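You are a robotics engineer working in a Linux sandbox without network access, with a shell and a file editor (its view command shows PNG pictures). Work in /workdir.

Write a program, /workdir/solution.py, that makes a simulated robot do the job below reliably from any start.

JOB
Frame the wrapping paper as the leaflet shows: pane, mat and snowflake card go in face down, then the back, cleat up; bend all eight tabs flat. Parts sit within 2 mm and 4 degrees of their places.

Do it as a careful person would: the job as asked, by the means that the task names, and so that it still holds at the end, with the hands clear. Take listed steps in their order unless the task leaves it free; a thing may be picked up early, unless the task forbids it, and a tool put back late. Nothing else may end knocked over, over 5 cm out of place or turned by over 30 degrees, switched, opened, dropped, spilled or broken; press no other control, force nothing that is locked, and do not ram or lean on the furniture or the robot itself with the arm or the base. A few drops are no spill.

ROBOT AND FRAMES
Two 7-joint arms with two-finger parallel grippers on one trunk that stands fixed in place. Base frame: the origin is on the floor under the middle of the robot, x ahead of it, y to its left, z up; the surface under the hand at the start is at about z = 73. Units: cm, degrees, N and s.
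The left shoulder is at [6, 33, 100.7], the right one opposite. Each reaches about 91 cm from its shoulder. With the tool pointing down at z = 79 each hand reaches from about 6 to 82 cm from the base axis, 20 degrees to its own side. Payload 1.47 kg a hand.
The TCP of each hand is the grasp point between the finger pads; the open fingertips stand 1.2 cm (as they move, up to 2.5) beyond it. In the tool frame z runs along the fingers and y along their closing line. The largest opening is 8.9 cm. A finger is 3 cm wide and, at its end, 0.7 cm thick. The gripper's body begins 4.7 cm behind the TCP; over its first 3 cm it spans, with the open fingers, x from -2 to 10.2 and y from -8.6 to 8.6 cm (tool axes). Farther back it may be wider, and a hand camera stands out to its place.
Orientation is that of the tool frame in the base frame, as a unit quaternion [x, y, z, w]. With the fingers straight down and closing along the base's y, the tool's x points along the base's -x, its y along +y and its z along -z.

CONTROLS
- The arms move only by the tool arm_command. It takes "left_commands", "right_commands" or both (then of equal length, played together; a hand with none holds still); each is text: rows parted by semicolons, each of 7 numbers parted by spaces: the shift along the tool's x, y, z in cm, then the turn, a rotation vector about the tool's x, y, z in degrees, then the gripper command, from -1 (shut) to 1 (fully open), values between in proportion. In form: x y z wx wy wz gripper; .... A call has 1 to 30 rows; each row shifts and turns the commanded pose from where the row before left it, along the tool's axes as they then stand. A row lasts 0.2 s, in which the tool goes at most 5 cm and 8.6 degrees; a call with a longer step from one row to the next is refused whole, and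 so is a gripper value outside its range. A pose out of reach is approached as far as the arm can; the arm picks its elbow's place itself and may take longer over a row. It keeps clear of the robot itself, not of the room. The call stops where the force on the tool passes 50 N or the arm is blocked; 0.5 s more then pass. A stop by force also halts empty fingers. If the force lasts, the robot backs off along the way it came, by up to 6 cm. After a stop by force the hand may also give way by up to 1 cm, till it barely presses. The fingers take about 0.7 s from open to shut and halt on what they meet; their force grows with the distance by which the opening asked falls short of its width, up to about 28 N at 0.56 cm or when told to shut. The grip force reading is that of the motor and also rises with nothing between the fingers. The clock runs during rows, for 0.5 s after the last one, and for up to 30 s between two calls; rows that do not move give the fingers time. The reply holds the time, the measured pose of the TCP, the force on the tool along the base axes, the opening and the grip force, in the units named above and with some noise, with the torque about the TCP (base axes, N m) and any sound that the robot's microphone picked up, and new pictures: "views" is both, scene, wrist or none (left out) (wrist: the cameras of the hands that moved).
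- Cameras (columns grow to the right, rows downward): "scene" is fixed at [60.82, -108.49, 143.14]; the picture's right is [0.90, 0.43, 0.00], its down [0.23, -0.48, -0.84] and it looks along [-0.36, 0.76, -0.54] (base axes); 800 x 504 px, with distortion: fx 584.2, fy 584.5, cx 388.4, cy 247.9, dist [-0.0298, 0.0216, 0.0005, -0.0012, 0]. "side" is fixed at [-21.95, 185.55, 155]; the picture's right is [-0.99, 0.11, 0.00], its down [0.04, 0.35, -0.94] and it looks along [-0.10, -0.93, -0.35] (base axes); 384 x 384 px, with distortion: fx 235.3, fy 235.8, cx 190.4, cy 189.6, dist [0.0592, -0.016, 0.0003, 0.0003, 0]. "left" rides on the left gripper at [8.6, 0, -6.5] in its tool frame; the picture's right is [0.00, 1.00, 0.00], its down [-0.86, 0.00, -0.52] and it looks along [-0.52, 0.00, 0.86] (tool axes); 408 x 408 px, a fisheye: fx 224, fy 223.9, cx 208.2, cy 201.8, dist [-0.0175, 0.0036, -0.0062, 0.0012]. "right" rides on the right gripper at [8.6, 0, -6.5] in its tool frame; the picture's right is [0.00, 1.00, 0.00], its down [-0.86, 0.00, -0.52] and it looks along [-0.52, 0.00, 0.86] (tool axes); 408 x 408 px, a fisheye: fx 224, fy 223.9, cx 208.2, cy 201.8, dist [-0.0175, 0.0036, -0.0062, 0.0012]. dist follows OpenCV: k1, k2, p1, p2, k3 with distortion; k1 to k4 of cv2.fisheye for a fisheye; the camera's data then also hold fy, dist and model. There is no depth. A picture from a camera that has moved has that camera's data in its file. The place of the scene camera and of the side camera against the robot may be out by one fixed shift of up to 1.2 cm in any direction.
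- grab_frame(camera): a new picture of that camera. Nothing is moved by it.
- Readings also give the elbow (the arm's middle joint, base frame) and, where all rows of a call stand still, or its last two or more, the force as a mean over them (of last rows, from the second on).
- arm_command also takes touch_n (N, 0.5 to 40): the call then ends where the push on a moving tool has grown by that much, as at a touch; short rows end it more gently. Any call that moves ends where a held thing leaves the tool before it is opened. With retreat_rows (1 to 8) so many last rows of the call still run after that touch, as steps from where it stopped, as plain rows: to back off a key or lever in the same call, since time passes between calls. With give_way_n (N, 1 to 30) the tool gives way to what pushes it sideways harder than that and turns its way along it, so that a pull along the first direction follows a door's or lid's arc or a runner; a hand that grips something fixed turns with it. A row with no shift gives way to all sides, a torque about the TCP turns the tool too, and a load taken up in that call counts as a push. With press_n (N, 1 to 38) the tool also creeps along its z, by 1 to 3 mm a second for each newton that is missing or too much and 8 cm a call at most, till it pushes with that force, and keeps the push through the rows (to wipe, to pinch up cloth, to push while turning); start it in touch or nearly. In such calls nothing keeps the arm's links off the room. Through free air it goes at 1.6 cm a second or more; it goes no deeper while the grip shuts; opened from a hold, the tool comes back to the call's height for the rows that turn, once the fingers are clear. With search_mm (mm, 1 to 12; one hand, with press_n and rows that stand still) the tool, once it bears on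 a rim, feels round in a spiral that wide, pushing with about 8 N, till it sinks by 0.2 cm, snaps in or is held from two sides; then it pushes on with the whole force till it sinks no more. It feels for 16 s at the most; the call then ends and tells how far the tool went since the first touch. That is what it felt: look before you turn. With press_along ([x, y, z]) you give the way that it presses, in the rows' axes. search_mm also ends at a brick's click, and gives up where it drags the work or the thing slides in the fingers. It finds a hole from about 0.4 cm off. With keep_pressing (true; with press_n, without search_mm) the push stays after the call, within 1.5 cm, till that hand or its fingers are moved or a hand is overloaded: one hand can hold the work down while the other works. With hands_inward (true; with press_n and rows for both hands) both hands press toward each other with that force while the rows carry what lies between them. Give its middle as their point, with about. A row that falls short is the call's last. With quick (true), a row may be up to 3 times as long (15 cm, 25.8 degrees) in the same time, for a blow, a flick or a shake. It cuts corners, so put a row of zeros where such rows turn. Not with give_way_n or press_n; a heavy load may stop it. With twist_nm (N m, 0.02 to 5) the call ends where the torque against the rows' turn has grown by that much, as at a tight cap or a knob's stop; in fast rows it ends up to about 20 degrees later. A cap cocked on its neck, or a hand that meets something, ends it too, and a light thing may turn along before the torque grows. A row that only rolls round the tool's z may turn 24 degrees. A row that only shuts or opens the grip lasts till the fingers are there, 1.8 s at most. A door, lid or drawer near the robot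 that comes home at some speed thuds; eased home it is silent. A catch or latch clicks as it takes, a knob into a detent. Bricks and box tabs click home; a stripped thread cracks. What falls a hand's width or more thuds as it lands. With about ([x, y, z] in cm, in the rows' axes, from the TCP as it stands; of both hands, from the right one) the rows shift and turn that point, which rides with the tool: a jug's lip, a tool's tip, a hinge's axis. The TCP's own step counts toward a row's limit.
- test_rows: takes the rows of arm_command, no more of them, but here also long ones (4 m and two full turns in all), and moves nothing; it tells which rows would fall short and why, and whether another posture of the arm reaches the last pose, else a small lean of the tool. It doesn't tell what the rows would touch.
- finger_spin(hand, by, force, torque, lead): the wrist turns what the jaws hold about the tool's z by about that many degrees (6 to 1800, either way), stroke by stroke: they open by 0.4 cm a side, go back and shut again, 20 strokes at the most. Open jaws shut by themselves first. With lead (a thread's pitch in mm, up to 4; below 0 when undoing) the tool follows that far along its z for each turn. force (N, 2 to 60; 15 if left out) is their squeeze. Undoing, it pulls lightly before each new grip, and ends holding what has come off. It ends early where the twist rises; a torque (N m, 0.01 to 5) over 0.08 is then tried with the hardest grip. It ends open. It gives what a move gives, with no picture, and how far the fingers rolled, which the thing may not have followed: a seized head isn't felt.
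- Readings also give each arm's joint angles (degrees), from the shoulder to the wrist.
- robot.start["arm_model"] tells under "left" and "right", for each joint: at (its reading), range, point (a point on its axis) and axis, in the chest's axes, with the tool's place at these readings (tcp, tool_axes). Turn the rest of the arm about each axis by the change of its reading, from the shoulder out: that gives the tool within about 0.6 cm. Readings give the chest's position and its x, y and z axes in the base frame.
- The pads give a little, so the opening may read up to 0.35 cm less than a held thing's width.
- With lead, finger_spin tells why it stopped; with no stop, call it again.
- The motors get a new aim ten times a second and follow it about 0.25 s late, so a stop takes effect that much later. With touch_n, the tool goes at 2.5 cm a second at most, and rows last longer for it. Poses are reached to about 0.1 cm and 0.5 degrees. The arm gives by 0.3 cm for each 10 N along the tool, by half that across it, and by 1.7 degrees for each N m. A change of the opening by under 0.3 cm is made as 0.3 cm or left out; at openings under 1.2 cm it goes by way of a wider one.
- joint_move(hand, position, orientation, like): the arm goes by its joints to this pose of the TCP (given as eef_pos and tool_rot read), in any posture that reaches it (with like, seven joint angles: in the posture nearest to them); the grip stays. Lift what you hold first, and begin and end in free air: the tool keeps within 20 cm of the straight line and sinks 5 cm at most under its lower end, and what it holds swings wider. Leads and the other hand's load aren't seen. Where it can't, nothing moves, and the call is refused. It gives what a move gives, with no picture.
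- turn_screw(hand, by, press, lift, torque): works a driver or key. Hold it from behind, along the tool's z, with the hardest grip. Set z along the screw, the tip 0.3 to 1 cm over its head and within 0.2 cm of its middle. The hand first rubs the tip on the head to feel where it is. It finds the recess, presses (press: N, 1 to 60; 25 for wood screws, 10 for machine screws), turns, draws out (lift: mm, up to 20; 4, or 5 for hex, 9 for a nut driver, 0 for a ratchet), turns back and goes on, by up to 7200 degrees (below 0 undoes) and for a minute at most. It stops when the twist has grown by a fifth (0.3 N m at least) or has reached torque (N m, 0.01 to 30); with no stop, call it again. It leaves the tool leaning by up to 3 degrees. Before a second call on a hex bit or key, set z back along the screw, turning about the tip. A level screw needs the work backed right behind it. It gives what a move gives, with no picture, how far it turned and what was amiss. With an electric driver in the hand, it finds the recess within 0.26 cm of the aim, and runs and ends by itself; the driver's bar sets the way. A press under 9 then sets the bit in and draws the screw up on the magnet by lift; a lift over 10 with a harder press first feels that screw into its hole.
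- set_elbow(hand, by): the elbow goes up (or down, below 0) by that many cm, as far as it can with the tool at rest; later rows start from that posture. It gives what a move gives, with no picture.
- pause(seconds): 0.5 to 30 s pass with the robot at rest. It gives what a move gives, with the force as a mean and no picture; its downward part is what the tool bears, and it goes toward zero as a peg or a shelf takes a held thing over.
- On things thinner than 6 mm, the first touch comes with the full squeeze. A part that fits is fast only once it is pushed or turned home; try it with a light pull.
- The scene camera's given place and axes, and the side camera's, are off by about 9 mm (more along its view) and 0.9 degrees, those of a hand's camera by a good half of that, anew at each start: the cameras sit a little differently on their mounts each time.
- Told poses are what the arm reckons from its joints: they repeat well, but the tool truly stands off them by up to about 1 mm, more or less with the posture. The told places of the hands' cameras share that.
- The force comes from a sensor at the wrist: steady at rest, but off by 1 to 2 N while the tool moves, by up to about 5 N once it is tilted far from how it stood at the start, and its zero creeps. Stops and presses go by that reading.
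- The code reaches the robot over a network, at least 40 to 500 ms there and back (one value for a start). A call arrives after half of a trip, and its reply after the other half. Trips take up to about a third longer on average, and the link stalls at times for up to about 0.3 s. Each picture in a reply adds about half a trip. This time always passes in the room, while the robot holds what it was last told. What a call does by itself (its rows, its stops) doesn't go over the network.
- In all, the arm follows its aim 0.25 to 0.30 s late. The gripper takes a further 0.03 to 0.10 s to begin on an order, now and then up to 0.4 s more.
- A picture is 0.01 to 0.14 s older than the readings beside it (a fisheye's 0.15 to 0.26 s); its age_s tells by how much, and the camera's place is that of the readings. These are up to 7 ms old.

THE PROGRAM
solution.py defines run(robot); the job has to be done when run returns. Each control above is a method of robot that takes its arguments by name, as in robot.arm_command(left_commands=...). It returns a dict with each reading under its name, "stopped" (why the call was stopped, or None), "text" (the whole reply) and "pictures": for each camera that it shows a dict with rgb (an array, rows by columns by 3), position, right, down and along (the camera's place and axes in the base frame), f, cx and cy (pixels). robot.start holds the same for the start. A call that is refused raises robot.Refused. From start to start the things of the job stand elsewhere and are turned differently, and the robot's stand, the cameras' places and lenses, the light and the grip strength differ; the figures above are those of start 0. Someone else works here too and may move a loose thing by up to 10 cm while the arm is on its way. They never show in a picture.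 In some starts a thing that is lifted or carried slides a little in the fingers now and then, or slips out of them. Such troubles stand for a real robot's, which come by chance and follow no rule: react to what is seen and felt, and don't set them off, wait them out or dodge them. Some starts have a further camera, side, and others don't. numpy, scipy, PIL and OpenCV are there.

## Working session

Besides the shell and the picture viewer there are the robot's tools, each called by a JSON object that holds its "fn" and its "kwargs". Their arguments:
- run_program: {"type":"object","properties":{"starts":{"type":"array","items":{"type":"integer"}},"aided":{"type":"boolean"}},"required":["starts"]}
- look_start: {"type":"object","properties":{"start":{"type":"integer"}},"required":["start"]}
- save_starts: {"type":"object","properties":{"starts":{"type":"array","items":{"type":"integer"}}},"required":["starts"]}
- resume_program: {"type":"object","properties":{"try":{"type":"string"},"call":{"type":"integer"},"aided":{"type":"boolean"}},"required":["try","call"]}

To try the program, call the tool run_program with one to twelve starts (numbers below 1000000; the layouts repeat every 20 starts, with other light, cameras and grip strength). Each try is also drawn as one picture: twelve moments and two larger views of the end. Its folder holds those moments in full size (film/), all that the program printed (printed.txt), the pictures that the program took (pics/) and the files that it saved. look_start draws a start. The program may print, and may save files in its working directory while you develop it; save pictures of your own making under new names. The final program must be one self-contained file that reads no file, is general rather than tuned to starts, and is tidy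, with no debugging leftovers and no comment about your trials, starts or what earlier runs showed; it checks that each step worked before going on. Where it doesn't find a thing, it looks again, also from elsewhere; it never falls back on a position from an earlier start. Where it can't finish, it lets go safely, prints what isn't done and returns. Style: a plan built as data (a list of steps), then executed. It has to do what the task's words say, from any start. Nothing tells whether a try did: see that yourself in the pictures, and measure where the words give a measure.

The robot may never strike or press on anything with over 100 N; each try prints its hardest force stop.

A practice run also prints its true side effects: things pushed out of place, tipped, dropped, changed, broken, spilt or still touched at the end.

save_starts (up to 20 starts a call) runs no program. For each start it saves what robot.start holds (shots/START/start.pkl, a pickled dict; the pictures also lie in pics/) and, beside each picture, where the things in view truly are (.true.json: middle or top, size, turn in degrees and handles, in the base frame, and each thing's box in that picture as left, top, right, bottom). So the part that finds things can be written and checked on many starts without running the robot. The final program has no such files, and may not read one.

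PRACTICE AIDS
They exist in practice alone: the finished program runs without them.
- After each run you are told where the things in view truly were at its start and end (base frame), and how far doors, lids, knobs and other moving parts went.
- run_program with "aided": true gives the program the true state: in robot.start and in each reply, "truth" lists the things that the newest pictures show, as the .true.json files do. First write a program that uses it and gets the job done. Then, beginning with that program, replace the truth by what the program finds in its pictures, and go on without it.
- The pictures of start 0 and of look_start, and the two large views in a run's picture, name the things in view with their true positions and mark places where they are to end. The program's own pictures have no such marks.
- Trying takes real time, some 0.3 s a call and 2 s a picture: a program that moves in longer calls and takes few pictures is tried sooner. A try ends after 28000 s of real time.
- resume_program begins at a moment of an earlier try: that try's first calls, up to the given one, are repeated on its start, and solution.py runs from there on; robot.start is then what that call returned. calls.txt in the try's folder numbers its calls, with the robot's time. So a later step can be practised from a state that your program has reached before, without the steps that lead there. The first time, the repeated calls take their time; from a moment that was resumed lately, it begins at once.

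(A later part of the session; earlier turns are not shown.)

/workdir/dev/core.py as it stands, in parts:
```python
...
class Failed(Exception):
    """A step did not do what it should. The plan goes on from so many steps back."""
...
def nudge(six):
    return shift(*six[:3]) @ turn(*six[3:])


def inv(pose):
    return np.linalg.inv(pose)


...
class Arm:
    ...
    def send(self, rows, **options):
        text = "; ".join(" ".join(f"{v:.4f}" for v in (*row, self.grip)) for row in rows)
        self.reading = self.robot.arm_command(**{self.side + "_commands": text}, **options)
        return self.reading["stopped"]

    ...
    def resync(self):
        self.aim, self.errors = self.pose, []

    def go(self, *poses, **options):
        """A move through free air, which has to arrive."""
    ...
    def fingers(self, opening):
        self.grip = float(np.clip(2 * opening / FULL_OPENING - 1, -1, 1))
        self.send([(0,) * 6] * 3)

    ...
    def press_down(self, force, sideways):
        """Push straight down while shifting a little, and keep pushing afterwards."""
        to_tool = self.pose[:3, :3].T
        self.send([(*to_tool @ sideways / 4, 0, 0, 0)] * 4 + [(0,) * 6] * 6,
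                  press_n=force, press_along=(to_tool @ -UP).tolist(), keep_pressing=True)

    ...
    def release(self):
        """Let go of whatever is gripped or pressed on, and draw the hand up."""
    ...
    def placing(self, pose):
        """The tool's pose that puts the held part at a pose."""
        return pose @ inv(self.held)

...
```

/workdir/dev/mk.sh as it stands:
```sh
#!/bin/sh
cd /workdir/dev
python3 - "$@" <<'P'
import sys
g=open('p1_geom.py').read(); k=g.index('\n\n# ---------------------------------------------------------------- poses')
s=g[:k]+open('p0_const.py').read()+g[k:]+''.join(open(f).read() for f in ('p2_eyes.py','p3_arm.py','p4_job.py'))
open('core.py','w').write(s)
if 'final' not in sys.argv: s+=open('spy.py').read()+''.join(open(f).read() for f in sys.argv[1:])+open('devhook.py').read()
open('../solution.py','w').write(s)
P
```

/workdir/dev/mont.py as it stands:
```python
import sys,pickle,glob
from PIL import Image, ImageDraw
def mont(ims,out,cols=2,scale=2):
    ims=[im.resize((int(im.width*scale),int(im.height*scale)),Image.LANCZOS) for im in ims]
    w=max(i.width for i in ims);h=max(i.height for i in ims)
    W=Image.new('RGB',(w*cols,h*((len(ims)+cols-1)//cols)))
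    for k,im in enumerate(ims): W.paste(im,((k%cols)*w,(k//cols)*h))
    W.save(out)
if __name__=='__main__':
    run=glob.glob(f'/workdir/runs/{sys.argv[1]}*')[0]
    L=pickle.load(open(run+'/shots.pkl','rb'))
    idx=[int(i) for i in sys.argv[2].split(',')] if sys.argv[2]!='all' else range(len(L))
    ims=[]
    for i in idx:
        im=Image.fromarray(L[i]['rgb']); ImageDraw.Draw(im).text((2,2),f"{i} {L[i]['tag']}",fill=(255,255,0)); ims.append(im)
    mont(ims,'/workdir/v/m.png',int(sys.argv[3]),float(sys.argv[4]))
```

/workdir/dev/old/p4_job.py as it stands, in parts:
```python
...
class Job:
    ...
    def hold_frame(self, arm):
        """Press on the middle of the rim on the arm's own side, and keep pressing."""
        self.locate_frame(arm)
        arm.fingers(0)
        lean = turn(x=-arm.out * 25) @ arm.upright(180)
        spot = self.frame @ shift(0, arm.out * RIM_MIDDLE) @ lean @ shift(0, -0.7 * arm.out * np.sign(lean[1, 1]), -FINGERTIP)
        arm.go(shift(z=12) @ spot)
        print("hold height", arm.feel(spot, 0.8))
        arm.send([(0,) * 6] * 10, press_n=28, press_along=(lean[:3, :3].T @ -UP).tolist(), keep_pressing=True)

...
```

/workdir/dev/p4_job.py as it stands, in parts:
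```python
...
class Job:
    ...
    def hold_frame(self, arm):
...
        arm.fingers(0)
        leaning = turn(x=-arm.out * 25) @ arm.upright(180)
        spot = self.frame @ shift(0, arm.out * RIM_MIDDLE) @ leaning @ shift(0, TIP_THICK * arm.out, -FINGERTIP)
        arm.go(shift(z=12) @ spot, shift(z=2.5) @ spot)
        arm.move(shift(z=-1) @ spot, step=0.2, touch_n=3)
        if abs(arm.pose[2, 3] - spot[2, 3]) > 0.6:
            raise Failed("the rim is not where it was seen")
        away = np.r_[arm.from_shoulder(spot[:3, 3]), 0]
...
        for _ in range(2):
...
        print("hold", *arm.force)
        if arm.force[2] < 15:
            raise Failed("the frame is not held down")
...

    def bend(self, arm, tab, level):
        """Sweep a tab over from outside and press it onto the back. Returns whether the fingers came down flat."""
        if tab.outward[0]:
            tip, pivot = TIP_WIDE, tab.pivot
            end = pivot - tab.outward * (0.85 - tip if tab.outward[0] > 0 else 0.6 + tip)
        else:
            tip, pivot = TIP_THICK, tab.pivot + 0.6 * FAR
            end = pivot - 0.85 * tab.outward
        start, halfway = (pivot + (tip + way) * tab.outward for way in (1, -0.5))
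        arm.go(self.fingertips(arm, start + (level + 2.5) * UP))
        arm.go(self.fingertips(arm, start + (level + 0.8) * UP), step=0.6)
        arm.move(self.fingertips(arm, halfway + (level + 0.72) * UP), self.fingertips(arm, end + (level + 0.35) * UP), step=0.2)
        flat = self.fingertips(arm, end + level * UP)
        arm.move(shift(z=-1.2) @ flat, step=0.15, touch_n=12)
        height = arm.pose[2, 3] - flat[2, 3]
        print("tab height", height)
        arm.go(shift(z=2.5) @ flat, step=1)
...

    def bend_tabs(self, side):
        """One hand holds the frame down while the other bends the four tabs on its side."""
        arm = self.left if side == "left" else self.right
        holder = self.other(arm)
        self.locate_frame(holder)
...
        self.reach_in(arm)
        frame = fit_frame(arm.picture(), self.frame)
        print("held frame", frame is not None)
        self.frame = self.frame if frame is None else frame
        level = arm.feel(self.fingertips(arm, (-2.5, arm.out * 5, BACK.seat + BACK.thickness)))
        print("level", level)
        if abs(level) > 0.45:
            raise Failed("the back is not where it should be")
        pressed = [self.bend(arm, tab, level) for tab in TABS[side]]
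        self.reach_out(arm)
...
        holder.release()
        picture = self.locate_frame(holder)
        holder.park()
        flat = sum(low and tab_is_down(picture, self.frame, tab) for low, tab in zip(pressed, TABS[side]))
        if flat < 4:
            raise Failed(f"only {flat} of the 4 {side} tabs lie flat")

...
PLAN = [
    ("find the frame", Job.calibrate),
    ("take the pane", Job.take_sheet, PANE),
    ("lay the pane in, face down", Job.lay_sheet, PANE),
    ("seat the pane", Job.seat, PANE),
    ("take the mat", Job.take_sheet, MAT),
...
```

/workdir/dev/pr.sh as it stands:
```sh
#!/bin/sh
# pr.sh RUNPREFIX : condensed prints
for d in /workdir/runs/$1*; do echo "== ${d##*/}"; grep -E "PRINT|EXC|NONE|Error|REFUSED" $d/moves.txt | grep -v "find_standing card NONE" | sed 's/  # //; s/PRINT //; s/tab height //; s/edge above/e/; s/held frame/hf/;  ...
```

```bash
cd /workdir/dev; python3 - <<'P'
s=open('p4_job.py').read()
s=s.replace('''        """Press on the middle of the rim on the arm's own side, and keep pressing."""''','''        """Press on the middle of the rim on the arm's own side, and keep pressing. Returns how far the aim was shifted."""''')
a=s.index("        arm.press_down(28, -0.55"); b=s.index('        print("hold"')
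s=s[:a]+'''        shifts = [-0.55 * away / np.linalg.norm(away)]   # against the arm's outward give under load
        arm.press_down(28, shifts[0])
        for _ in range(2):
            shifts.append(0.03 * arm.force * [1, 1, 0])   # takes the sideways load off the frame
            arm.press_down(28, shifts[-1])
'''+s[b:]
s=s.replace('''            raise Failed("the frame is not held down")
''','''            raise Failed("the frame is not held down")
        return sum(shifts)
''')
s=s.replace("        self.hold_frame(holder)\n","        shifted = self.hold_frame(holder)\n")
s=s.replace("        holder.release()\n        picture","        holder.press_down(2, -shifted)\n        holder.release()\n        picture")
s=s.replace("return height < 0.22","return height < 0.27")
open('p4_job.py','w').write(s)
P
cat > e11.py <<'P'

# fault injection (dev only). FAULTS[start time-independent key] is chosen by the frame's place
def _inject(faults):
    real_align, real_lay, real_layb = Job.align, Job.lay_sheet, Job.lay_back
    def drop(arm, part):
        held, arm.held = arm.held, None
        arm.fingers(3.2)
        arm.send([(0, 0, -5, 0, 0, 0), (0,) * 6], quick=True); arm.resync()
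        arm.fingers(0); arm.held = held
        print('INJECT drop', part.name)
    def align(self, arm, eye, part, hover, sides):
        f = faults.get(part.name)
        if f and f[0] == 'drop':
            faults.pop(part.name); arm.go(arm.placing(self.frame @ nudge(f[1]) @ inv(self.frame) @ arm.aim @ arm.held)); drop(arm, part)
        real_align(self, arm, eye, part, hover, sides)
        if f and f[0] == 'slide':
            faults.pop(part.name); arm.held = arm.held @ nudge(f[1]); print('INJECT slide', part.name)
    def moved(real):
        def lay(self, *a):
            name = a[0].name if a else 'back'; f = faults.get(name)
            if f and f[0] == 'moved': faults.pop(name); self.frame = self.frame @ nudge(f[1]); print('INJECT moved', name)
            real(self, *a)
        return lay
    Job.align = align
    for i, st in enumerate(PLAN):
        if st[1] in (real_lay, real_layb): PLAN[i] = (st[0], moved(st[1]), *st[2:])
_plain = run
def run(robot):
    key = round(robot.start['left_eef_pos'][0] * 100) % 1000
    fx = [t for t in robot.start['truth'] if 'green window' in t['name']][0]['centre']
    _inject(dict(FAULTS[round(fx[0] - 7.9), round(fx[1] - 23)])); _plain(robot)
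FAULTS = {(52, -3): dict(pane=('drop', (0,0,0,0,0,0)), mat=('moved', (-4,-5,0,0,0,8)), card=('slide', (0,.5,0,0,0,2)), back=('drop', (0,0,0,0,0,0))),
          (47, 7): dict(pane=('slide', (.6,0,0,0,0,0)), mat=('slide', (-.3,-.4,0,0,0,-3)), card=('drop', (-1,1,0,0,0,5)), back=('slide', (.3,.2,0,0,0,2)))}
P
./mk.sh e11.py
```

```text
(no output)
```

{"fn": "run_program", "kwargs": {"starts": [40,54], "aided": true}}

```text
start 40: the program ran to its end; ended at 967 s after 526 calls; force stops 0; side effects: none; picture: runs/024_start40/film.png
truly, at the start (base frame, cm): clear pane middle [45.3, 20.0, 81.5], turned -90.0 degrees; green window mat middle [60.3, 20.0, 81.5], turned -90.0 degrees; snowflake paper card middle [62.3, -26.0, 81.5], turned -90.0 degrees; cleated frame back middle [50.6, -33.7, 74.7], turned 68.0 degrees; lower right white frame tab middle [48.8, -10.4, 76.7], turned to 95.0 degrees (shut 0.0, open 100.0); upper right white frame tab middle [56.0, -10.4, 76.7], turned to 95.0 degrees (shut 0.0, open 100.0); lower left white frame tab middle [48.8, 4.4, 76.7], turned to 95.0 degrees (shut 0.0, open 100.0); upper left white frame tab middle [56.0, 4.4, 76.7], turned to 95.0 degrees (shut 0.0, open 100.0); white picture frame middle [52.4, -3.0, 75.0], turned -90.0 degrees; picture project board middle [60.4, -3.0, 75.1], turned -90.0 degrees; picture leaflet middle [77.5, -3.0, 87.2], turned -90.0 degrees
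truly, at the end (base frame, cm): clear pane middle [53.5, -2.7, 75.0], turned -90.0 degrees; green window mat middle [53.5, -2.7, 75.3], turned -91.0 degrees; snowflake paper card middle [53.5, -2.8, 75.6], turned -90.0 degrees; cleated frame back middle [53.5, -2.7, 76.6], turned 89.0 degrees; peppermint box middle [38.0, 48.0, 74.4], turned -180.0 degrees; lower right white frame tab middle [49.8, -9.6, 76.1], turned to -0.0 degrees (shut 0.0, open 100.0); shirt gift box middle [60.2, 46.5, 74.7], turned -90.0 degrees; near right white frame tab middle [46.6, -6.3, 76.1], turned to -0.0 degrees (shut 0.0, open 100.0); folded green t-shirt middle [63.3, 46.6, 74.4], turned -90.0 degrees; upper right white frame tab middle [57.0, -9.6, 76.1], turned to -0.0 degrees (shut 0.0, open 100.0)
truly, parts that move: lower right white frame tab turns from 0 (shut) to 100 (open) degrees: 95 at the start, -0 to 95 on the way, -0 at the end; upper right white frame tab turns from 0 (shut) to 100 (open) degrees: 95 at the start, -0 to 95.1 on the way, -0 at the end; lower left white frame tab turns from 0 (shut) to 100 (open) degrees: 95 at the start, -0 to 95 on the way, -0 at the end; upper left white frame tab turns from 0 (shut) to 100 (open) degrees: 95 at the start, -0 to 95 on the way, -0 at the end; near right white frame tab turns from 0 (shut) to 100 (open) degrees: 95 at the start, -0 to 95.1 on the way, -0 at the end; far left white frame tab turns from 0 (shut) to 100 (open) degrees: 95 at the start, 0.4 to 95 on the way, 0.4 at the end; far right white frame tab turns from 0 (shut) to 100 (open) degrees: 95 at the start, 0 to 95 on the way, -0 at the end; near left white frame tab turns from 0 (shut) to 100 (open) degrees: 95 at the start, -0 to 95.5 on the way, -0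 at the end

start 54: the program ran to its end; ended at 868 s after 491 calls; force stops 0; side effects: none; picture: runs/024_start54/film.png
truly, at the start (base frame, cm): clear pane middle [40.3, 30.0, 81.5], turned -90.0 degrees; green window mat middle [55.3, 30.0, 81.5], turned -90.0 degrees; snowflake paper card middle [57.3, -16.0, 81.5], turned -90.0 degrees; cleated frame back middle [41.9, -20.1, 74.7], turned 38.0 degrees; lower left white frame tab middle [43.8, 14.4, 76.7], turned to 95.0 degrees (shut 0.0, open 100.0); white picture frame middle [47.4, 7.0, 75.0], turned -90.0 degrees; picture project board middle [55.4, 7.0, 75.1], turned -90.0 degrees; picture leaflet middle [72.5, 7.0, 87.2], turned -90.0 degrees
truly, at the end (base frame, cm): clear pane middle [59.4, 9.9, 75.0], turned -90.0 degrees; green window mat middle [59.4, 9.9, 75.3], turned -90.0 degrees; snowflake paper card middle [57.8, 9.0, 77.1], turned -70.0 degrees; cleated frame back middle [41.9, -20.1, 74.7], turned 38.0 degrees; lower left white frame tab middle [55.6, 17.3, 76.7], turned to 97.8 degrees (shut 0.0, open 100.0); peppermint box middle [33.0, 58.0, 74.4], turned -180.0 degrees; upper left white frame tab middle [62.8, 17.2, 76.7], turned to 95.4 degrees (shut 0.0, open 100.0); shirt gift box middle [55.2, 56.5, 74.7], turned -90.0 degrees; folded green t-shirt middle [58.3, 56.6, 74.4], turned -90.0 degrees; white picture frame middle [59.2, 9.8, 75.0], turned -90.0 degrees
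truly, parts that move: lower left white frame tab turns from 0 (shut) to 100 (open) degrees: 95 at the start, 95 to 97.8 on the way, 97.8 at the end; lower right white frame tab turns from 0 (shut) to 100 (open) degrees: 95 at the start, 95 to 95.1 on the way, 95.1 at the end; upper left white frame tab turns from 0 (shut) to 100 (open) degrees: 95 at the start, 95 to 95.4 on the way, 95.4 at the end; upper right white frame tab turns from 0 (shut) to 100 (open) degrees: 95 at the start, 95 to 95 on the way, 95 at the end; far left white frame tab turns from 0 (shut) to 100 (open) degrees: 95 at the start, 95 to 95 on the way, 95 at the end; far right white frame tab turns from 0 (shut) to 100 (open) degrees: 95 at the start, 95 to 100 on the way, 100 at the end; near right white frame tab turns from 0 (shut) to 100 (open) degrees: 95 at the start, 95 to 95 on the way, 95 at the end; near left white frame tab turns from 0 (shut) to 100 (open) degrees: 95 at the start, 93.8 to 95 on the way, 93.8 at the end
```

```bash
cd /workdir/dev; sed -i 's#s/seat \\(\[a-z\]\*\\) .\* /\\1 /; ##' pr.sh; ./pr.sh 024 110
```

```text
== 024_start40
INJECT drop pane|find_held pane NONE|Could not lay the pane in, face down: the pane is not seen in the fingers|seat pane -0.02 1.18 1.17 1.19|seat pane 0.00 -0.04 -0.05 -0.05|INJECT moved mat|fit_frame frame NONE|Could not lay the mat in, face down: the frame is not where it was|search_frame frame NONE|e -0.02|seat mat -0.01 -0.04 -0.05 -0.03|INJECT slide card|e 0.12|search_frame frame NONE|search_frame frame NONE|search_frame frame NONE|Could not seat the card: the frame could not be made out|seat card 2.56 1.67 0.05 0.56|seat card 0.00 -0.07 -0.10 -0.08|INJECT drop back|find_held back NONE|Could not lay the back in, cleat up: the back is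 not seen in the fingers|seat back 1.51 2.61 -0.39 0.81|seat back 0.00 -0.12 -0.10 -0.11|hold -1.00 0.40 26.30|hf True|level -0.06|0.05|0.03|0.04|0.06|hold -1.50 0.40 28.60|hf True|level -0.05|0.06|0.06|0.06|0.08|DONE|
== 024_start54
INJECT slide pane|e 0.01|seat pane 0.01 -0.01 -0.04 -0.04|INJECT slide mat|e 0.67|Could not lay the mat in, face down: the mat did not go into the frame|e 0.00|seat mat 0.03 -0.03 -0.01 -0.05|INJECT drop card|find_held card NONE|Could not lay the card in, face down: the card is not seen in the fingers|seat card 1.01 1.36 0.74 0.75|search_frame frame NONE|seat card 0.87 1.23 0.96 0.80|search_frame frame NONE|seat card 0.55 1.24 0.96 0.80|Could not seat the card: the card does not go into its seat|search_frame frame NONE|search_frame frame NONE|seat card 0.48 1.20 0.98 0.79|seat card 0.74 1.22 1.51 1.07|Could not seat the card: the left arm did not arrive: out of reach|seat card 0.59 1.22 1.63 1.13|Could not seat the card: the left arm did not arrive: out of reach|seat card 0.54 1.23 1.61 1.12|Could not seat the card: the left arm did not arrive: out of reach|Not done: seat the card; take the back; lay the back in, cleat up; seat the back; bend the right tabs flat; be|
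```

```bash
cd /workdir/dev; python3 - <<'P'
import pickle
from mont import *
ims=[]
for run,keys in (('024_start40',('INJECT drop pane','INJECT slide card','INJECT drop back')),('024_start54',('INJECT drop card','seat card 1.01','seat card 0.87'))):
    L=pickle.load(open(f'../runs/{run}/shots.pkl','rb')); T=open(f'../runs/{run}/moves.txt').read().splitlines()
    for k in keys:
        j=[i for i,l in enumerate(T) if k in l][0]
        n=[int(l.split()[2]) for l in T[j:] if ' PIC ' in l][1 if 'drop' in k else 0]
        im=Image.fromarray(L[n]['rgb']).crop((84,20,324,260)); ImageDraw.Draw(im).text((2,2),f'{n} {k}',fill=(255,255,0)); ims.append(im)
mont(ims,'../v/m.png',3,1.5)
P
```

```text
(no output)
```

View /workdir/v/m.png

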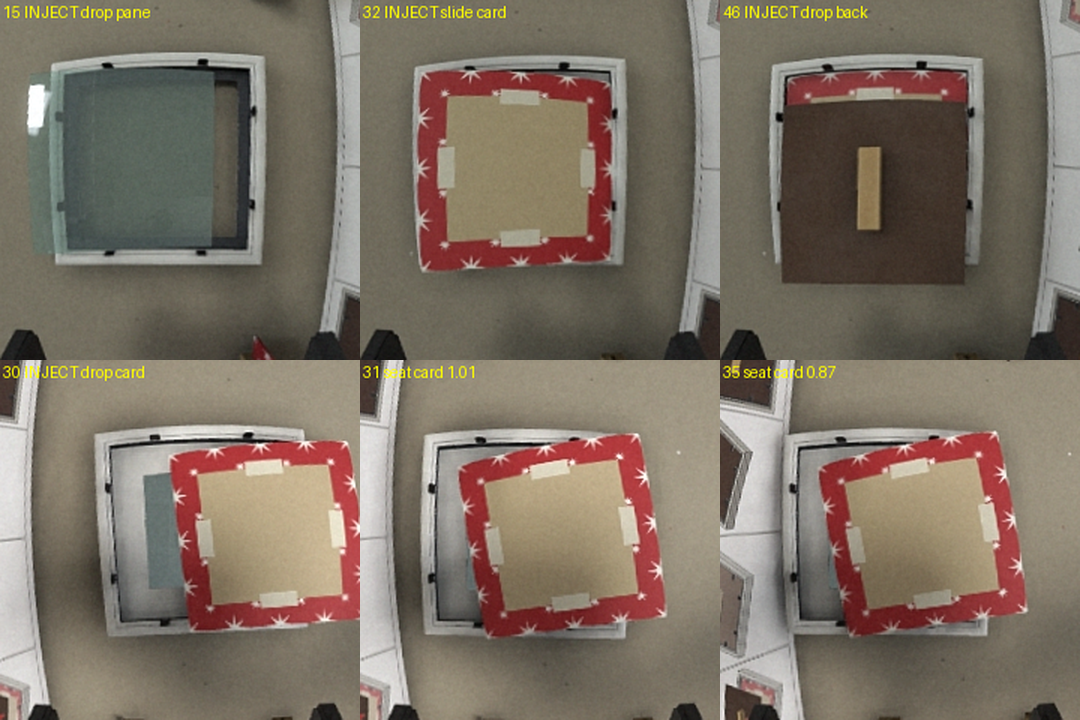

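```bash
cd /workdir/dev && cat mk.sh && wc -l p*.py && cat p4_job.py
```

```text
#!/bin/sh
cd /workdir/dev
python3 - "$@" <<'P'
import sys
g=open('p1_geom.py').read(); k=g.index('\n\n# ---------------------------------------------------------------- poses')
s=g[:k]+open('p0_const.py').read()+g[k:]+''.join(open(f).read() for f in ('p2_eyes.py','p3_arm.py','p4_job.py'))
open('core.py','w').write(s)
if 'final' not in sys.argv: s+=open('spy.py').read()+''.join(open(f).read() for f in sys.argv[1:])+open('devhook.py').read()
open('../solution.py','w').write(s)
P
   61 p0_const.py
   72 p1_geom.py
  237 p2_eyes.py
  173 p3_arm.py
  417 p4_job.py
  960 total


# ---------------------------------------------------------------- the job

class Job:
    def __init__(self, robot):
        self.robot = robot
        self.left, self.right = self.arms = Arm(robot, "left"), Arm(robot, "right")
        self.frame = shift(z=TABLE_HEIGHT + 3)

    def other(self, arm):
        return self.right if arm is self.left else self.left

    def in_frame(self, pose):
        return inv(self.frame) @ pose

    def aim_camera(self, arm, view):
        point, swing, lean = view
        arm.aim_camera(apply(self.frame, np.multiply(point, [1, arm.out, 1])), swing, lean)

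    def view(self, arm, view):
        self.aim_camera(arm, view)
        return arm.picture()

    # -------- the frame

    def survey(self, arm):
        """Find the frame from well above everything, and make sure of it from straight over it."""
        arm.rise(97)
        for x, y in SURVEY_POINTS:
            guess = shift(x, arm.out * y, self.frame[2, 3])
            guess = search_frame(arm.look_from([*guess[:2, 3], SURVEY_HEIGHT]), guess, 24, heights=(-2, -0.7, 0.7, 2))
            if guess is None:
                continue
            found = sight_frame(arm.look_from([guess[0, 3] - 3, guess[1, 3] + 3 * arm.out, SURVEY_HEIGHT]), guess)
            if found is not None:
                self.frame = shift(*found[:2, 3], self.frame[2, 3]) @ turn(z=heading(found))
                return
        raise Failed("the frame is nowhere in sight")

    def locate_frame(self, arm):
        """Look down on the frame, following it if it has been moved. Returns the picture."""
        for _ in range(3):
            picture = self.view(arm, OVERHEAD)
            found = find_frame(picture, self.frame)
            if found is not None:
                self.frame = found
                return picture
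            self.survey(arm)
        raise Failed("the frame could not be made out")

    def calibrate(self):
        """Find the frame, and from several views of it and a touch how each hand's camera truly sits."""
        for arm in self.arms:
            arm.rise(103)
        for arm in self.arms:
            arm.park()
        self.survey(self.left)
        views = []
        for hand, arm in enumerate(self.arms):
            for view in CALIBRATION_VIEWS:
                picture = self.view(arm, view)
                seen = sight_frame(picture, self.frame, empty=True)
                if seen is None:
                    raise Failed("the frame is not where it was seen")
                views.append((hand, picture.camera, seen))
            arm.park()
        self.frame, _, miss = solve_mounts(views, self.frame, height_known=False)
        if miss > 0.6:
            raise Failed("the views of the frame disagree")
        arm = self.nearer_arm()
        arm.fingers(0)
        arm.go(self.fingertips(arm, 12 * UP, swing=90, lean=0))
        height = arm.feel(self.fingertips(arm, RIM_MIDDLE * NEAR, swing=90, lean=0))
        if abs(height) > 0.9:
            raise Failed("the rim is not where it was seen")
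        arm.rise(90)
        arm.park()
        self.frame, (self.left.mount, self.right.mount), _ = solve_mounts(views, shift(z=height) @ self.frame, height_known=True)

    def nearer_arm(self):
        return self.left if self.frame[1, 3] > 0 else self.right

    def lean_for(self, arm, point):
        distance = np.linalg.norm(arm.from_shoulder(apply(self.frame, point)))
        return np.clip(2.5 * (distance - UPRIGHT_REACH), 0, 25)

    def fingertips(self, arm, point, swing=180, lean=None):
        """The tool's pose that puts the middle of the shut fingers' end over a point in the frame's axes,
        and their lowest edge at its height."""
        lean = self.lean_for(arm, point) if lean is None else lean
        return self.frame @ shift(*point) @ shift(z=TIP_WIDE * np.sin(np.radians(lean))) @ arm.upright(swing, lean) @ shift(z=-FINGERTIP)

    def reach_in(self, arm):
        """From its own side, bring a shut hand over the frame with the camera ahead."""
        arm.fingers(0)
        arm.go(self.fingertips(arm, (-5, arm.out * 14, 22), lean=15), self.fingertips(arm, (-5, arm.out * 2, 12), lean=15))

    def reach_out(self, arm):
        arm.rise(self.frame[2, 3] + 8)
        arm.go(self.fingertips(arm, (-5, arm.out * 2, 12), lean=15), self.fingertips(arm, (-5, arm.out * 14, 22), lean=15))
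        arm.park()

    # -------- carrying

    def carrier(self):
        return next((arm for arm in self.arms if arm.held is not None), None)

    def grip(self, arm, part, way, width):
        """Go down the way with open fingers, shut them on a part and come up again."""
        arm.go(way[-1])
        if arm.move(*way[-2::-1], step=0.5, touch_n=4):
            raise Failed(f"the fingers met something above the {part.name}")
        arm.fingers(0)
        if abs(arm.opening - width) > 0.15 + 0.15 * width:
            raise Failed(f"the fingers did not get the {part.name}")
        if arm.move(*way[1:], step=0.7):
            arm.move(way[0], step=0.5, touch_n=4)
            raise Failed(f"the {part.name} did not come up with the fingers")
        arm.source, arm.trail = way, []

    def align(self, arm, eye, part, hover, sides):
        """Hold a part over the frame until it lies parallel to it, taking both from the same pictures."""
        for count in range(5):
            picture = eye.picture()
            pose = find_held(picture, part, arm.aim @ arm.held, sides)
            if pose is None:
                raise Failed(f"the {part.name} is not seen in the fingers")
            arm.held = inv(arm.aim) @ pose
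            frame = fit_frame(picture, self.frame, cover=pose)
            if frame is None:
                raise Failed("the frame is not where it was")
            self.frame = frame
            askew = abs(heading(self.in_frame(pose)))
            if count and askew < 0.2 + 0.05 * count and apart(pose, self.frame @ hover)[0] < 0.5:
                return
            arm.settle(self.frame @ hover)
        raise Failed(f"the {part.name} does not keep still in the fingers")

    # -------- pane, mat and card

    def locate_standing(self, part):
        upright = shift(z=SLOT_FLOOR + HALF) @ turn(y=90 + SLOT_LEAN)
        for arm in self.arms[::-1] if part is CARD else self.arms:
            for view in SLOT_VIEWS:
                picture = self.view(arm, view)
                ahead = shift(picture.camera[0, 3] + 15, picture.camera[1, 3], self.frame[2, 3])
                pose = find_standing(picture, part, ahead @ upright, (13, 11))
                if pose is not None:
                    pose = find_standing(arm.look_from(pose[:3, 3] + [-11, -arm.out, 24]), part, pose, (2, 2))
                if pose is not None:
                    return arm, pose
            arm.park()
        raise Failed(f"the {part.name} is not in a slot")

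    def take_sheet(self, part):
        """Take a sheet by its top edge and draw it out along its slot."""
        arm, pose = self.locate_standing(part)
        pivot = shift(*apply(pose, [HALF - 1, 0, 0])[:2], self.frame[2, 3] + SLOT_FLOOR + 1) @ turn(z=heading(pose))
        tool = shift(-HALF - 0.5) @ turn(y=-90) @ arm.upright()
        way = [pivot @ turn(y=pitch) @ shift(1 - HALF - height) @ tool
               for height, pitch in ((0, 94), (1.2, 92.5), (2.5, 90), (4, 87))]
        arm.fingers(7)
        self.grip(arm, part, way, part.thickness)
        arm.held = inv(tool)

    def lay_sheet(self, part):
        """Set a sheet's far edge into the frame, then let its near edge down off the lower finger."""
        arm = self.carrier()
        if arm is None:
            return
        watcher = self.other(arm)

        def sloping(x, z, pitch=22):
            return shift(x, 0, z) @ turn(y=pitch) @ shift(-HALF, 0, part.thickness / 2)

        arm.carry(self.frame @ sloping(min(5, 56 - self.frame[0, 3]), 4, pitch=85), self.frame @ sloping(4, 3.5))
        self.aim_camera(watcher, OVERHEAD)
        self.align(arm, watcher, part, sloping(4, 2.2), (0, 1, 3))
        arm.trail.append(arm.aim)
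        arm.go(*(arm.placing(self.frame @ sloping(x, z)) for x, z in ((6.6, 1.8), (6.8, 0.3))), step=1)
        goal = self.frame @ sloping(7, part.seat + 0.15)
        arm.move(arm.placing(goal), step=0.3, touch_n=4)
        print("edge above", arm.part_pose[2, 3] - goal[2, 3])
        if arm.part_pose[2, 3] > goal[2, 3] + 0.45:
            raise Failed(f"the {part.name} did not go into the frame")
        hinge = at(apply(arm.aim @ arm.held, [-HALF, 0, -1.5]), self.frame)
        arm.fingers(3)
        arm.held = None
        watcher.park()
        arm.move(*(hinge @ shift(-0.01 * angle, 0, -0.015 * angle) @ turn(y=angle) @ inv(hinge) @ arm.aim
                   for angle in (7, 14, 21, 28)))
        arm.move(shift(*-2.2 * self.frame[:3, 0] + 0.25 * UP) @ arm.aim, step=0.2)
        arm.rise(92)
        arm.park()

    # -------- the back

    def locate_back(self):
        height = self.frame[2, 3] - FRAME_DEPTH + BACK.thickness / 2
        for arm in self.arms[::-1]:
            for view in BACK_VIEWS:
                picture = self.view(arm, view)
                pose = find_back(picture, shift(*picture.camera[:2, 3], height), (18, 18))
                if pose is not None:
                    return arm, pose, height
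            arm.park()
        raise Failed("the back is nowhere in sight")

    def take_back(self):
        """Take the back by its cleat."""
        arm, pose, height = self.locate_back()
        tool = shift(z=BACK.thickness / 2 + 0.3 + FINGERTIP) @ arm.upright()
        arm.fingers(6)
        for _ in range(4):
            if not 20 <= (90 + arm.out * heading(pose)) % 360 < 200:
                pose = pose @ turn(z=180)
            arm.go(pose @ shift(0, arm.out * 2, 14) @ tool)
            seen = find_back(arm.picture(), shift(*pose[:2, 3], height), (12, 12))
            if seen is None:
                break
            seen = min(seen, seen @ turn(z=180), key=lambda candidate: apart(candidate, pose)[1])
            (distance, angle), pose = apart(seen, pose), seen
            if distance < 1.5 and angle < 10:
                self.grip(arm, BACK, [shift(z=up) @ pose @ tool for up in (0, 3)], CLEAT_WIDTH)
                arm.held = inv(tool)
                arm.rise(self.frame[2, 3] + 9)
                return
        raise Failed("the back is no longer where it was")

    def lay_back(self):
        arm = self.carrier()
        if arm is None:
            return
        hover = shift(0, arm.out * 2.5, 3.5)
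        arm.carry(self.frame @ shift(z=2) @ hover, self.frame @ hover)
        self.align(arm, arm, BACK, hover, (0, 2, 1 if arm is self.right else 3))
        seat = self.frame @ shift(z=BACK.seat + BACK.thickness / 2)
        arm.carry(seat @ shift(z=2.2))
        arm.trail.append(arm.aim)
        arm.move(arm.placing(seat @ shift(z=-0.5)), step=0.2, touch_n=4)
        print("back height", arm.part_pose[2, 3] - seat[2, 3])
        if arm.part_pose[2, 3] > seat[2, 3] + 0.28:
            raise Failed("the back did not go into the frame")
        arm.fingers(5)
        arm.held = None
        arm.rise(90)
        arm.park()

    # -------- seating

    def seat(self, part):
        """Feel whether a part lies in its seat, and push it in from all sides if it does not."""
        arm = self.nearer_arm()
        for _ in range(3):
            self.locate_frame(arm)
            arm.fingers(0)
            lean = self.lean_for(arm, (1, -arm.out * 6, 0))
            arm.go(self.fingertips(arm, (0, arm.out * 4, 12), lean=lean))
            top = part.seat + part.thickness
            rim, *heights = (arm.feel(self.fingertips(arm, (0, arm.out * y, z), lean=lean), above=4 - z)
                             for y, z in ((RIM_MIDDLE + 0.2, 0), (5.8, top), (-5.8, top)))
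            error = np.mean(heights) - np.clip(rim, -0.3, 0.3)
            print("seat", part.name, rim, *heights, error)
            if error > 0.15 or rim > 0.3:
                self.push_in(arm, np.clip(rim, -0.3, 0.1))
            self.reach_out(arm)
            if error < -0.18 and rim <= 0.3:
                raise Failed(f"the {part.name} is not in the frame", steps_back=2)
            if error <= 0.15 and rim <= 0.3:
                return
        raise Failed(f"the {part.name} does not go into its seat")

    def push_in(self, arm, level):
        """Sweep the fingertips over the middle of each side of the rim, up to its inner edge."""
        for outward, start, tip in ((NEAR, 6, TIP_WIDE), (LEFT, 4, TIP_THICK), (RIGHT, 4, TIP_THICK), (FAR, 2, TIP_WIDE)):
            outside, inside = ((HALF + tip + way) * outward + (level + 0.15) * UP for way in (start, -0.1))
            arm.go(self.fingertips(arm, outside + 4 * UP))
            if not arm.move(self.fingertips(arm, outside), step=0.4, touch_n=3):
                arm.move(self.fingertips(arm, inside), step=0.3, touch_n=5)
                arm.move(self.fingertips(arm, inside + 0.5 * outward))
            arm.go(shift(z=4) @ arm.aim)

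    # -------- the tabs

    def hold_frame(self, arm):
        """Press on the middle of the rim on the arm's own side, and keep pressing. Returns how far the aim was shifted."""
        arm.fingers(0)
        leaning = turn(x=-arm.out * 25) @ arm.upright(180)
        spot = self.frame @ shift(0, arm.out * RIM_MIDDLE) @ leaning @ shift(0, TIP_THICK * arm.out, -FINGERTIP)
        arm.go(shift(z=12) @ spot, shift(z=2.5) @ spot)
        arm.move(shift(z=-1) @ spot, step=0.2, touch_n=3)
        if abs(arm.pose[2, 3] - spot[2, 3]) > 0.6:
            raise Failed("the rim is not where it was seen")
        away = np.r_[arm.from_shoulder(spot[:3, 3]), 0]
        shifts = [-0.55 * away / np.linalg.norm(away)]   # against the arm's outward give under load
        arm.press_down(28, shifts[0])
        for _ in range(2):
            shifts.append(0.03 * arm.force * [1, 1, 0])   # takes the sideways load off the frame
            arm.press_down(28, shifts[-1])
        print("hold", *arm.force)
        if arm.force[2] < 15:
            raise Failed("the frame is not held down")
        return sum(shifts)

    def bend(self, arm, tab, level):
        """Sweep a tab over from outside and press it onto the back. Returns whether the fingers came down flat."""
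        if tab.outward[0]:
            tip, pivot = TIP_WIDE, tab.pivot
            end = pivot - tab.outward * (0.85 - tip if tab.outward[0] > 0 else 0.6 + tip)
        else:
            tip, pivot = TIP_THICK, tab.pivot + 0.6 * FAR
            end = pivot - 0.85 * tab.outward
        start, halfway = (pivot + (tip + way) * tab.outward for way in (1, -0.5))
        arm.go(self.fingertips(arm, start + (level + 2.5) * UP))
        arm.go(self.fingertips(arm, start + (level + 0.8) * UP), step=0.6)
        arm.move(self.fingertips(arm, halfway + (level + 0.72) * UP), self.fingertips(arm, end + (level + 0.35) * UP), step=0.2)
        flat = self.fingertips(arm, end + level * UP)
        arm.move(shift(z=-1.2) @ flat, step=0.15, touch_n=12)
        height = arm.pose[2, 3] - flat[2, 3]
        print("tab height", height)
        arm.go(shift(z=2.5) @ flat, step=1)
        return height < 0.27

    def bend_tabs(self, side):
        """One hand holds the frame down while the other bends the four tabs on its side."""
        arm = self.left if side == "left" else self.right
        holder = self.other(arm)
        self.locate_frame(holder)
        shifted = self.hold_frame(holder)
        self.reach_in(arm)
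        frame = fit_frame(arm.picture(), self.frame)
        print("held frame", frame is not None)
        self.frame = self.frame if frame is None else frame
        level = arm.feel(self.fingertips(arm, (-2.5, arm.out * 5, BACK.seat + BACK.thickness)))
        print("level", level)
        if abs(level) > 0.45:
            raise Failed("the back is not where it should be")
        pressed = [self.bend(arm, tab, level) for tab in TABS[side]]
        self.reach_out(arm)
        holder.press_down(2, -shifted)
        holder.release()
        picture = self.locate_frame(holder)
        holder.park()
        flat = sum(low and tab_is_down(picture, self.frame, tab) for low, tab in zip(pressed, TABS[side]))
        if flat < 4:
            raise Failed(f"only {flat} of the 4 {side} tabs lie flat")

    # -------- after a failure

    def recover(self):
        """Take empty hands away from the work and a held part back the way it came, then look for the frame."""
        for arm in self.arms:
            arm.refresh()
        for arm in self.arms:
            if arm.held is None:
                arm.release()
                arm.park()
        arm = self.carrier()
        if arm is not None:
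            while arm.trail:
                arm.go(arm.trail.pop(), step=2, swing=5)
            self.locate_frame(self.other(arm))
            self.other(arm).park()

    def let_go(self):
        """Put a held part back where it came from, and leave both hands clear."""
        for arm in sorted(self.arms, key=lambda arm: arm.held is not None):
            with suppress(Failed, self.robot.Refused):
                arm.refresh()
                if arm.held is not None:
                    arm.move(*arm.trail[::-1], arm.source[-1], step=2, swing=5)
                    arm.move(*arm.source[::-1], step=0.5, touch_n=4)
                arm.release()
                arm.park()


PLAN = [
    ("find the frame", Job.calibrate),
    ("take the pane", Job.take_sheet, PANE),
    ("lay the pane in, face down", Job.lay_sheet, PANE),
    ("seat the pane", Job.seat, PANE),
    ("take the mat", Job.take_sheet, MAT),
    ("lay the mat in, face down", Job.lay_sheet, MAT),
    ("seat the mat", Job.seat, MAT),
    ("take the card", Job.take_sheet, CARD),
    ("lay the card in, face down", Job.lay_sheet, CARD),
    ("seat the card", Job.seat, CARD),
    ("take the back", Job.take_back),
    ("lay the back in, cleat up", Job.lay_back),
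    ("seat the back", Job.seat, BACK),
    ("bend the right tabs flat", Job.bend_tabs, "right"),
    ("bend the left tabs flat", Job.bend_tabs, "left"),
]
ATTEMPTS = 4


def run(robot):
    job = Job(robot)
    failures = [0] * len(PLAN)
    index = 0
    while index < len(PLAN) and failures[index] < ATTEMPTS:
        name, action, *arguments = PLAN[index]
        try:
            action(job, *arguments)
            index += 1
        except (Failed, robot.Refused) as failure:
            print(f"Could not {name}: {failure}")
            failures[index] += 1
            index -= getattr(failure, "steps_back", 0)
            with suppress(Failed, robot.Refused):
                job.recover()
    if index < len(PLAN):
        job.let_go()
        print("Not done: " + "; ".join(step[0] for step in PLAN[index:]))
    else:
        print("Done: all four parts lie in the frame and the eight tabs are flat.")
```

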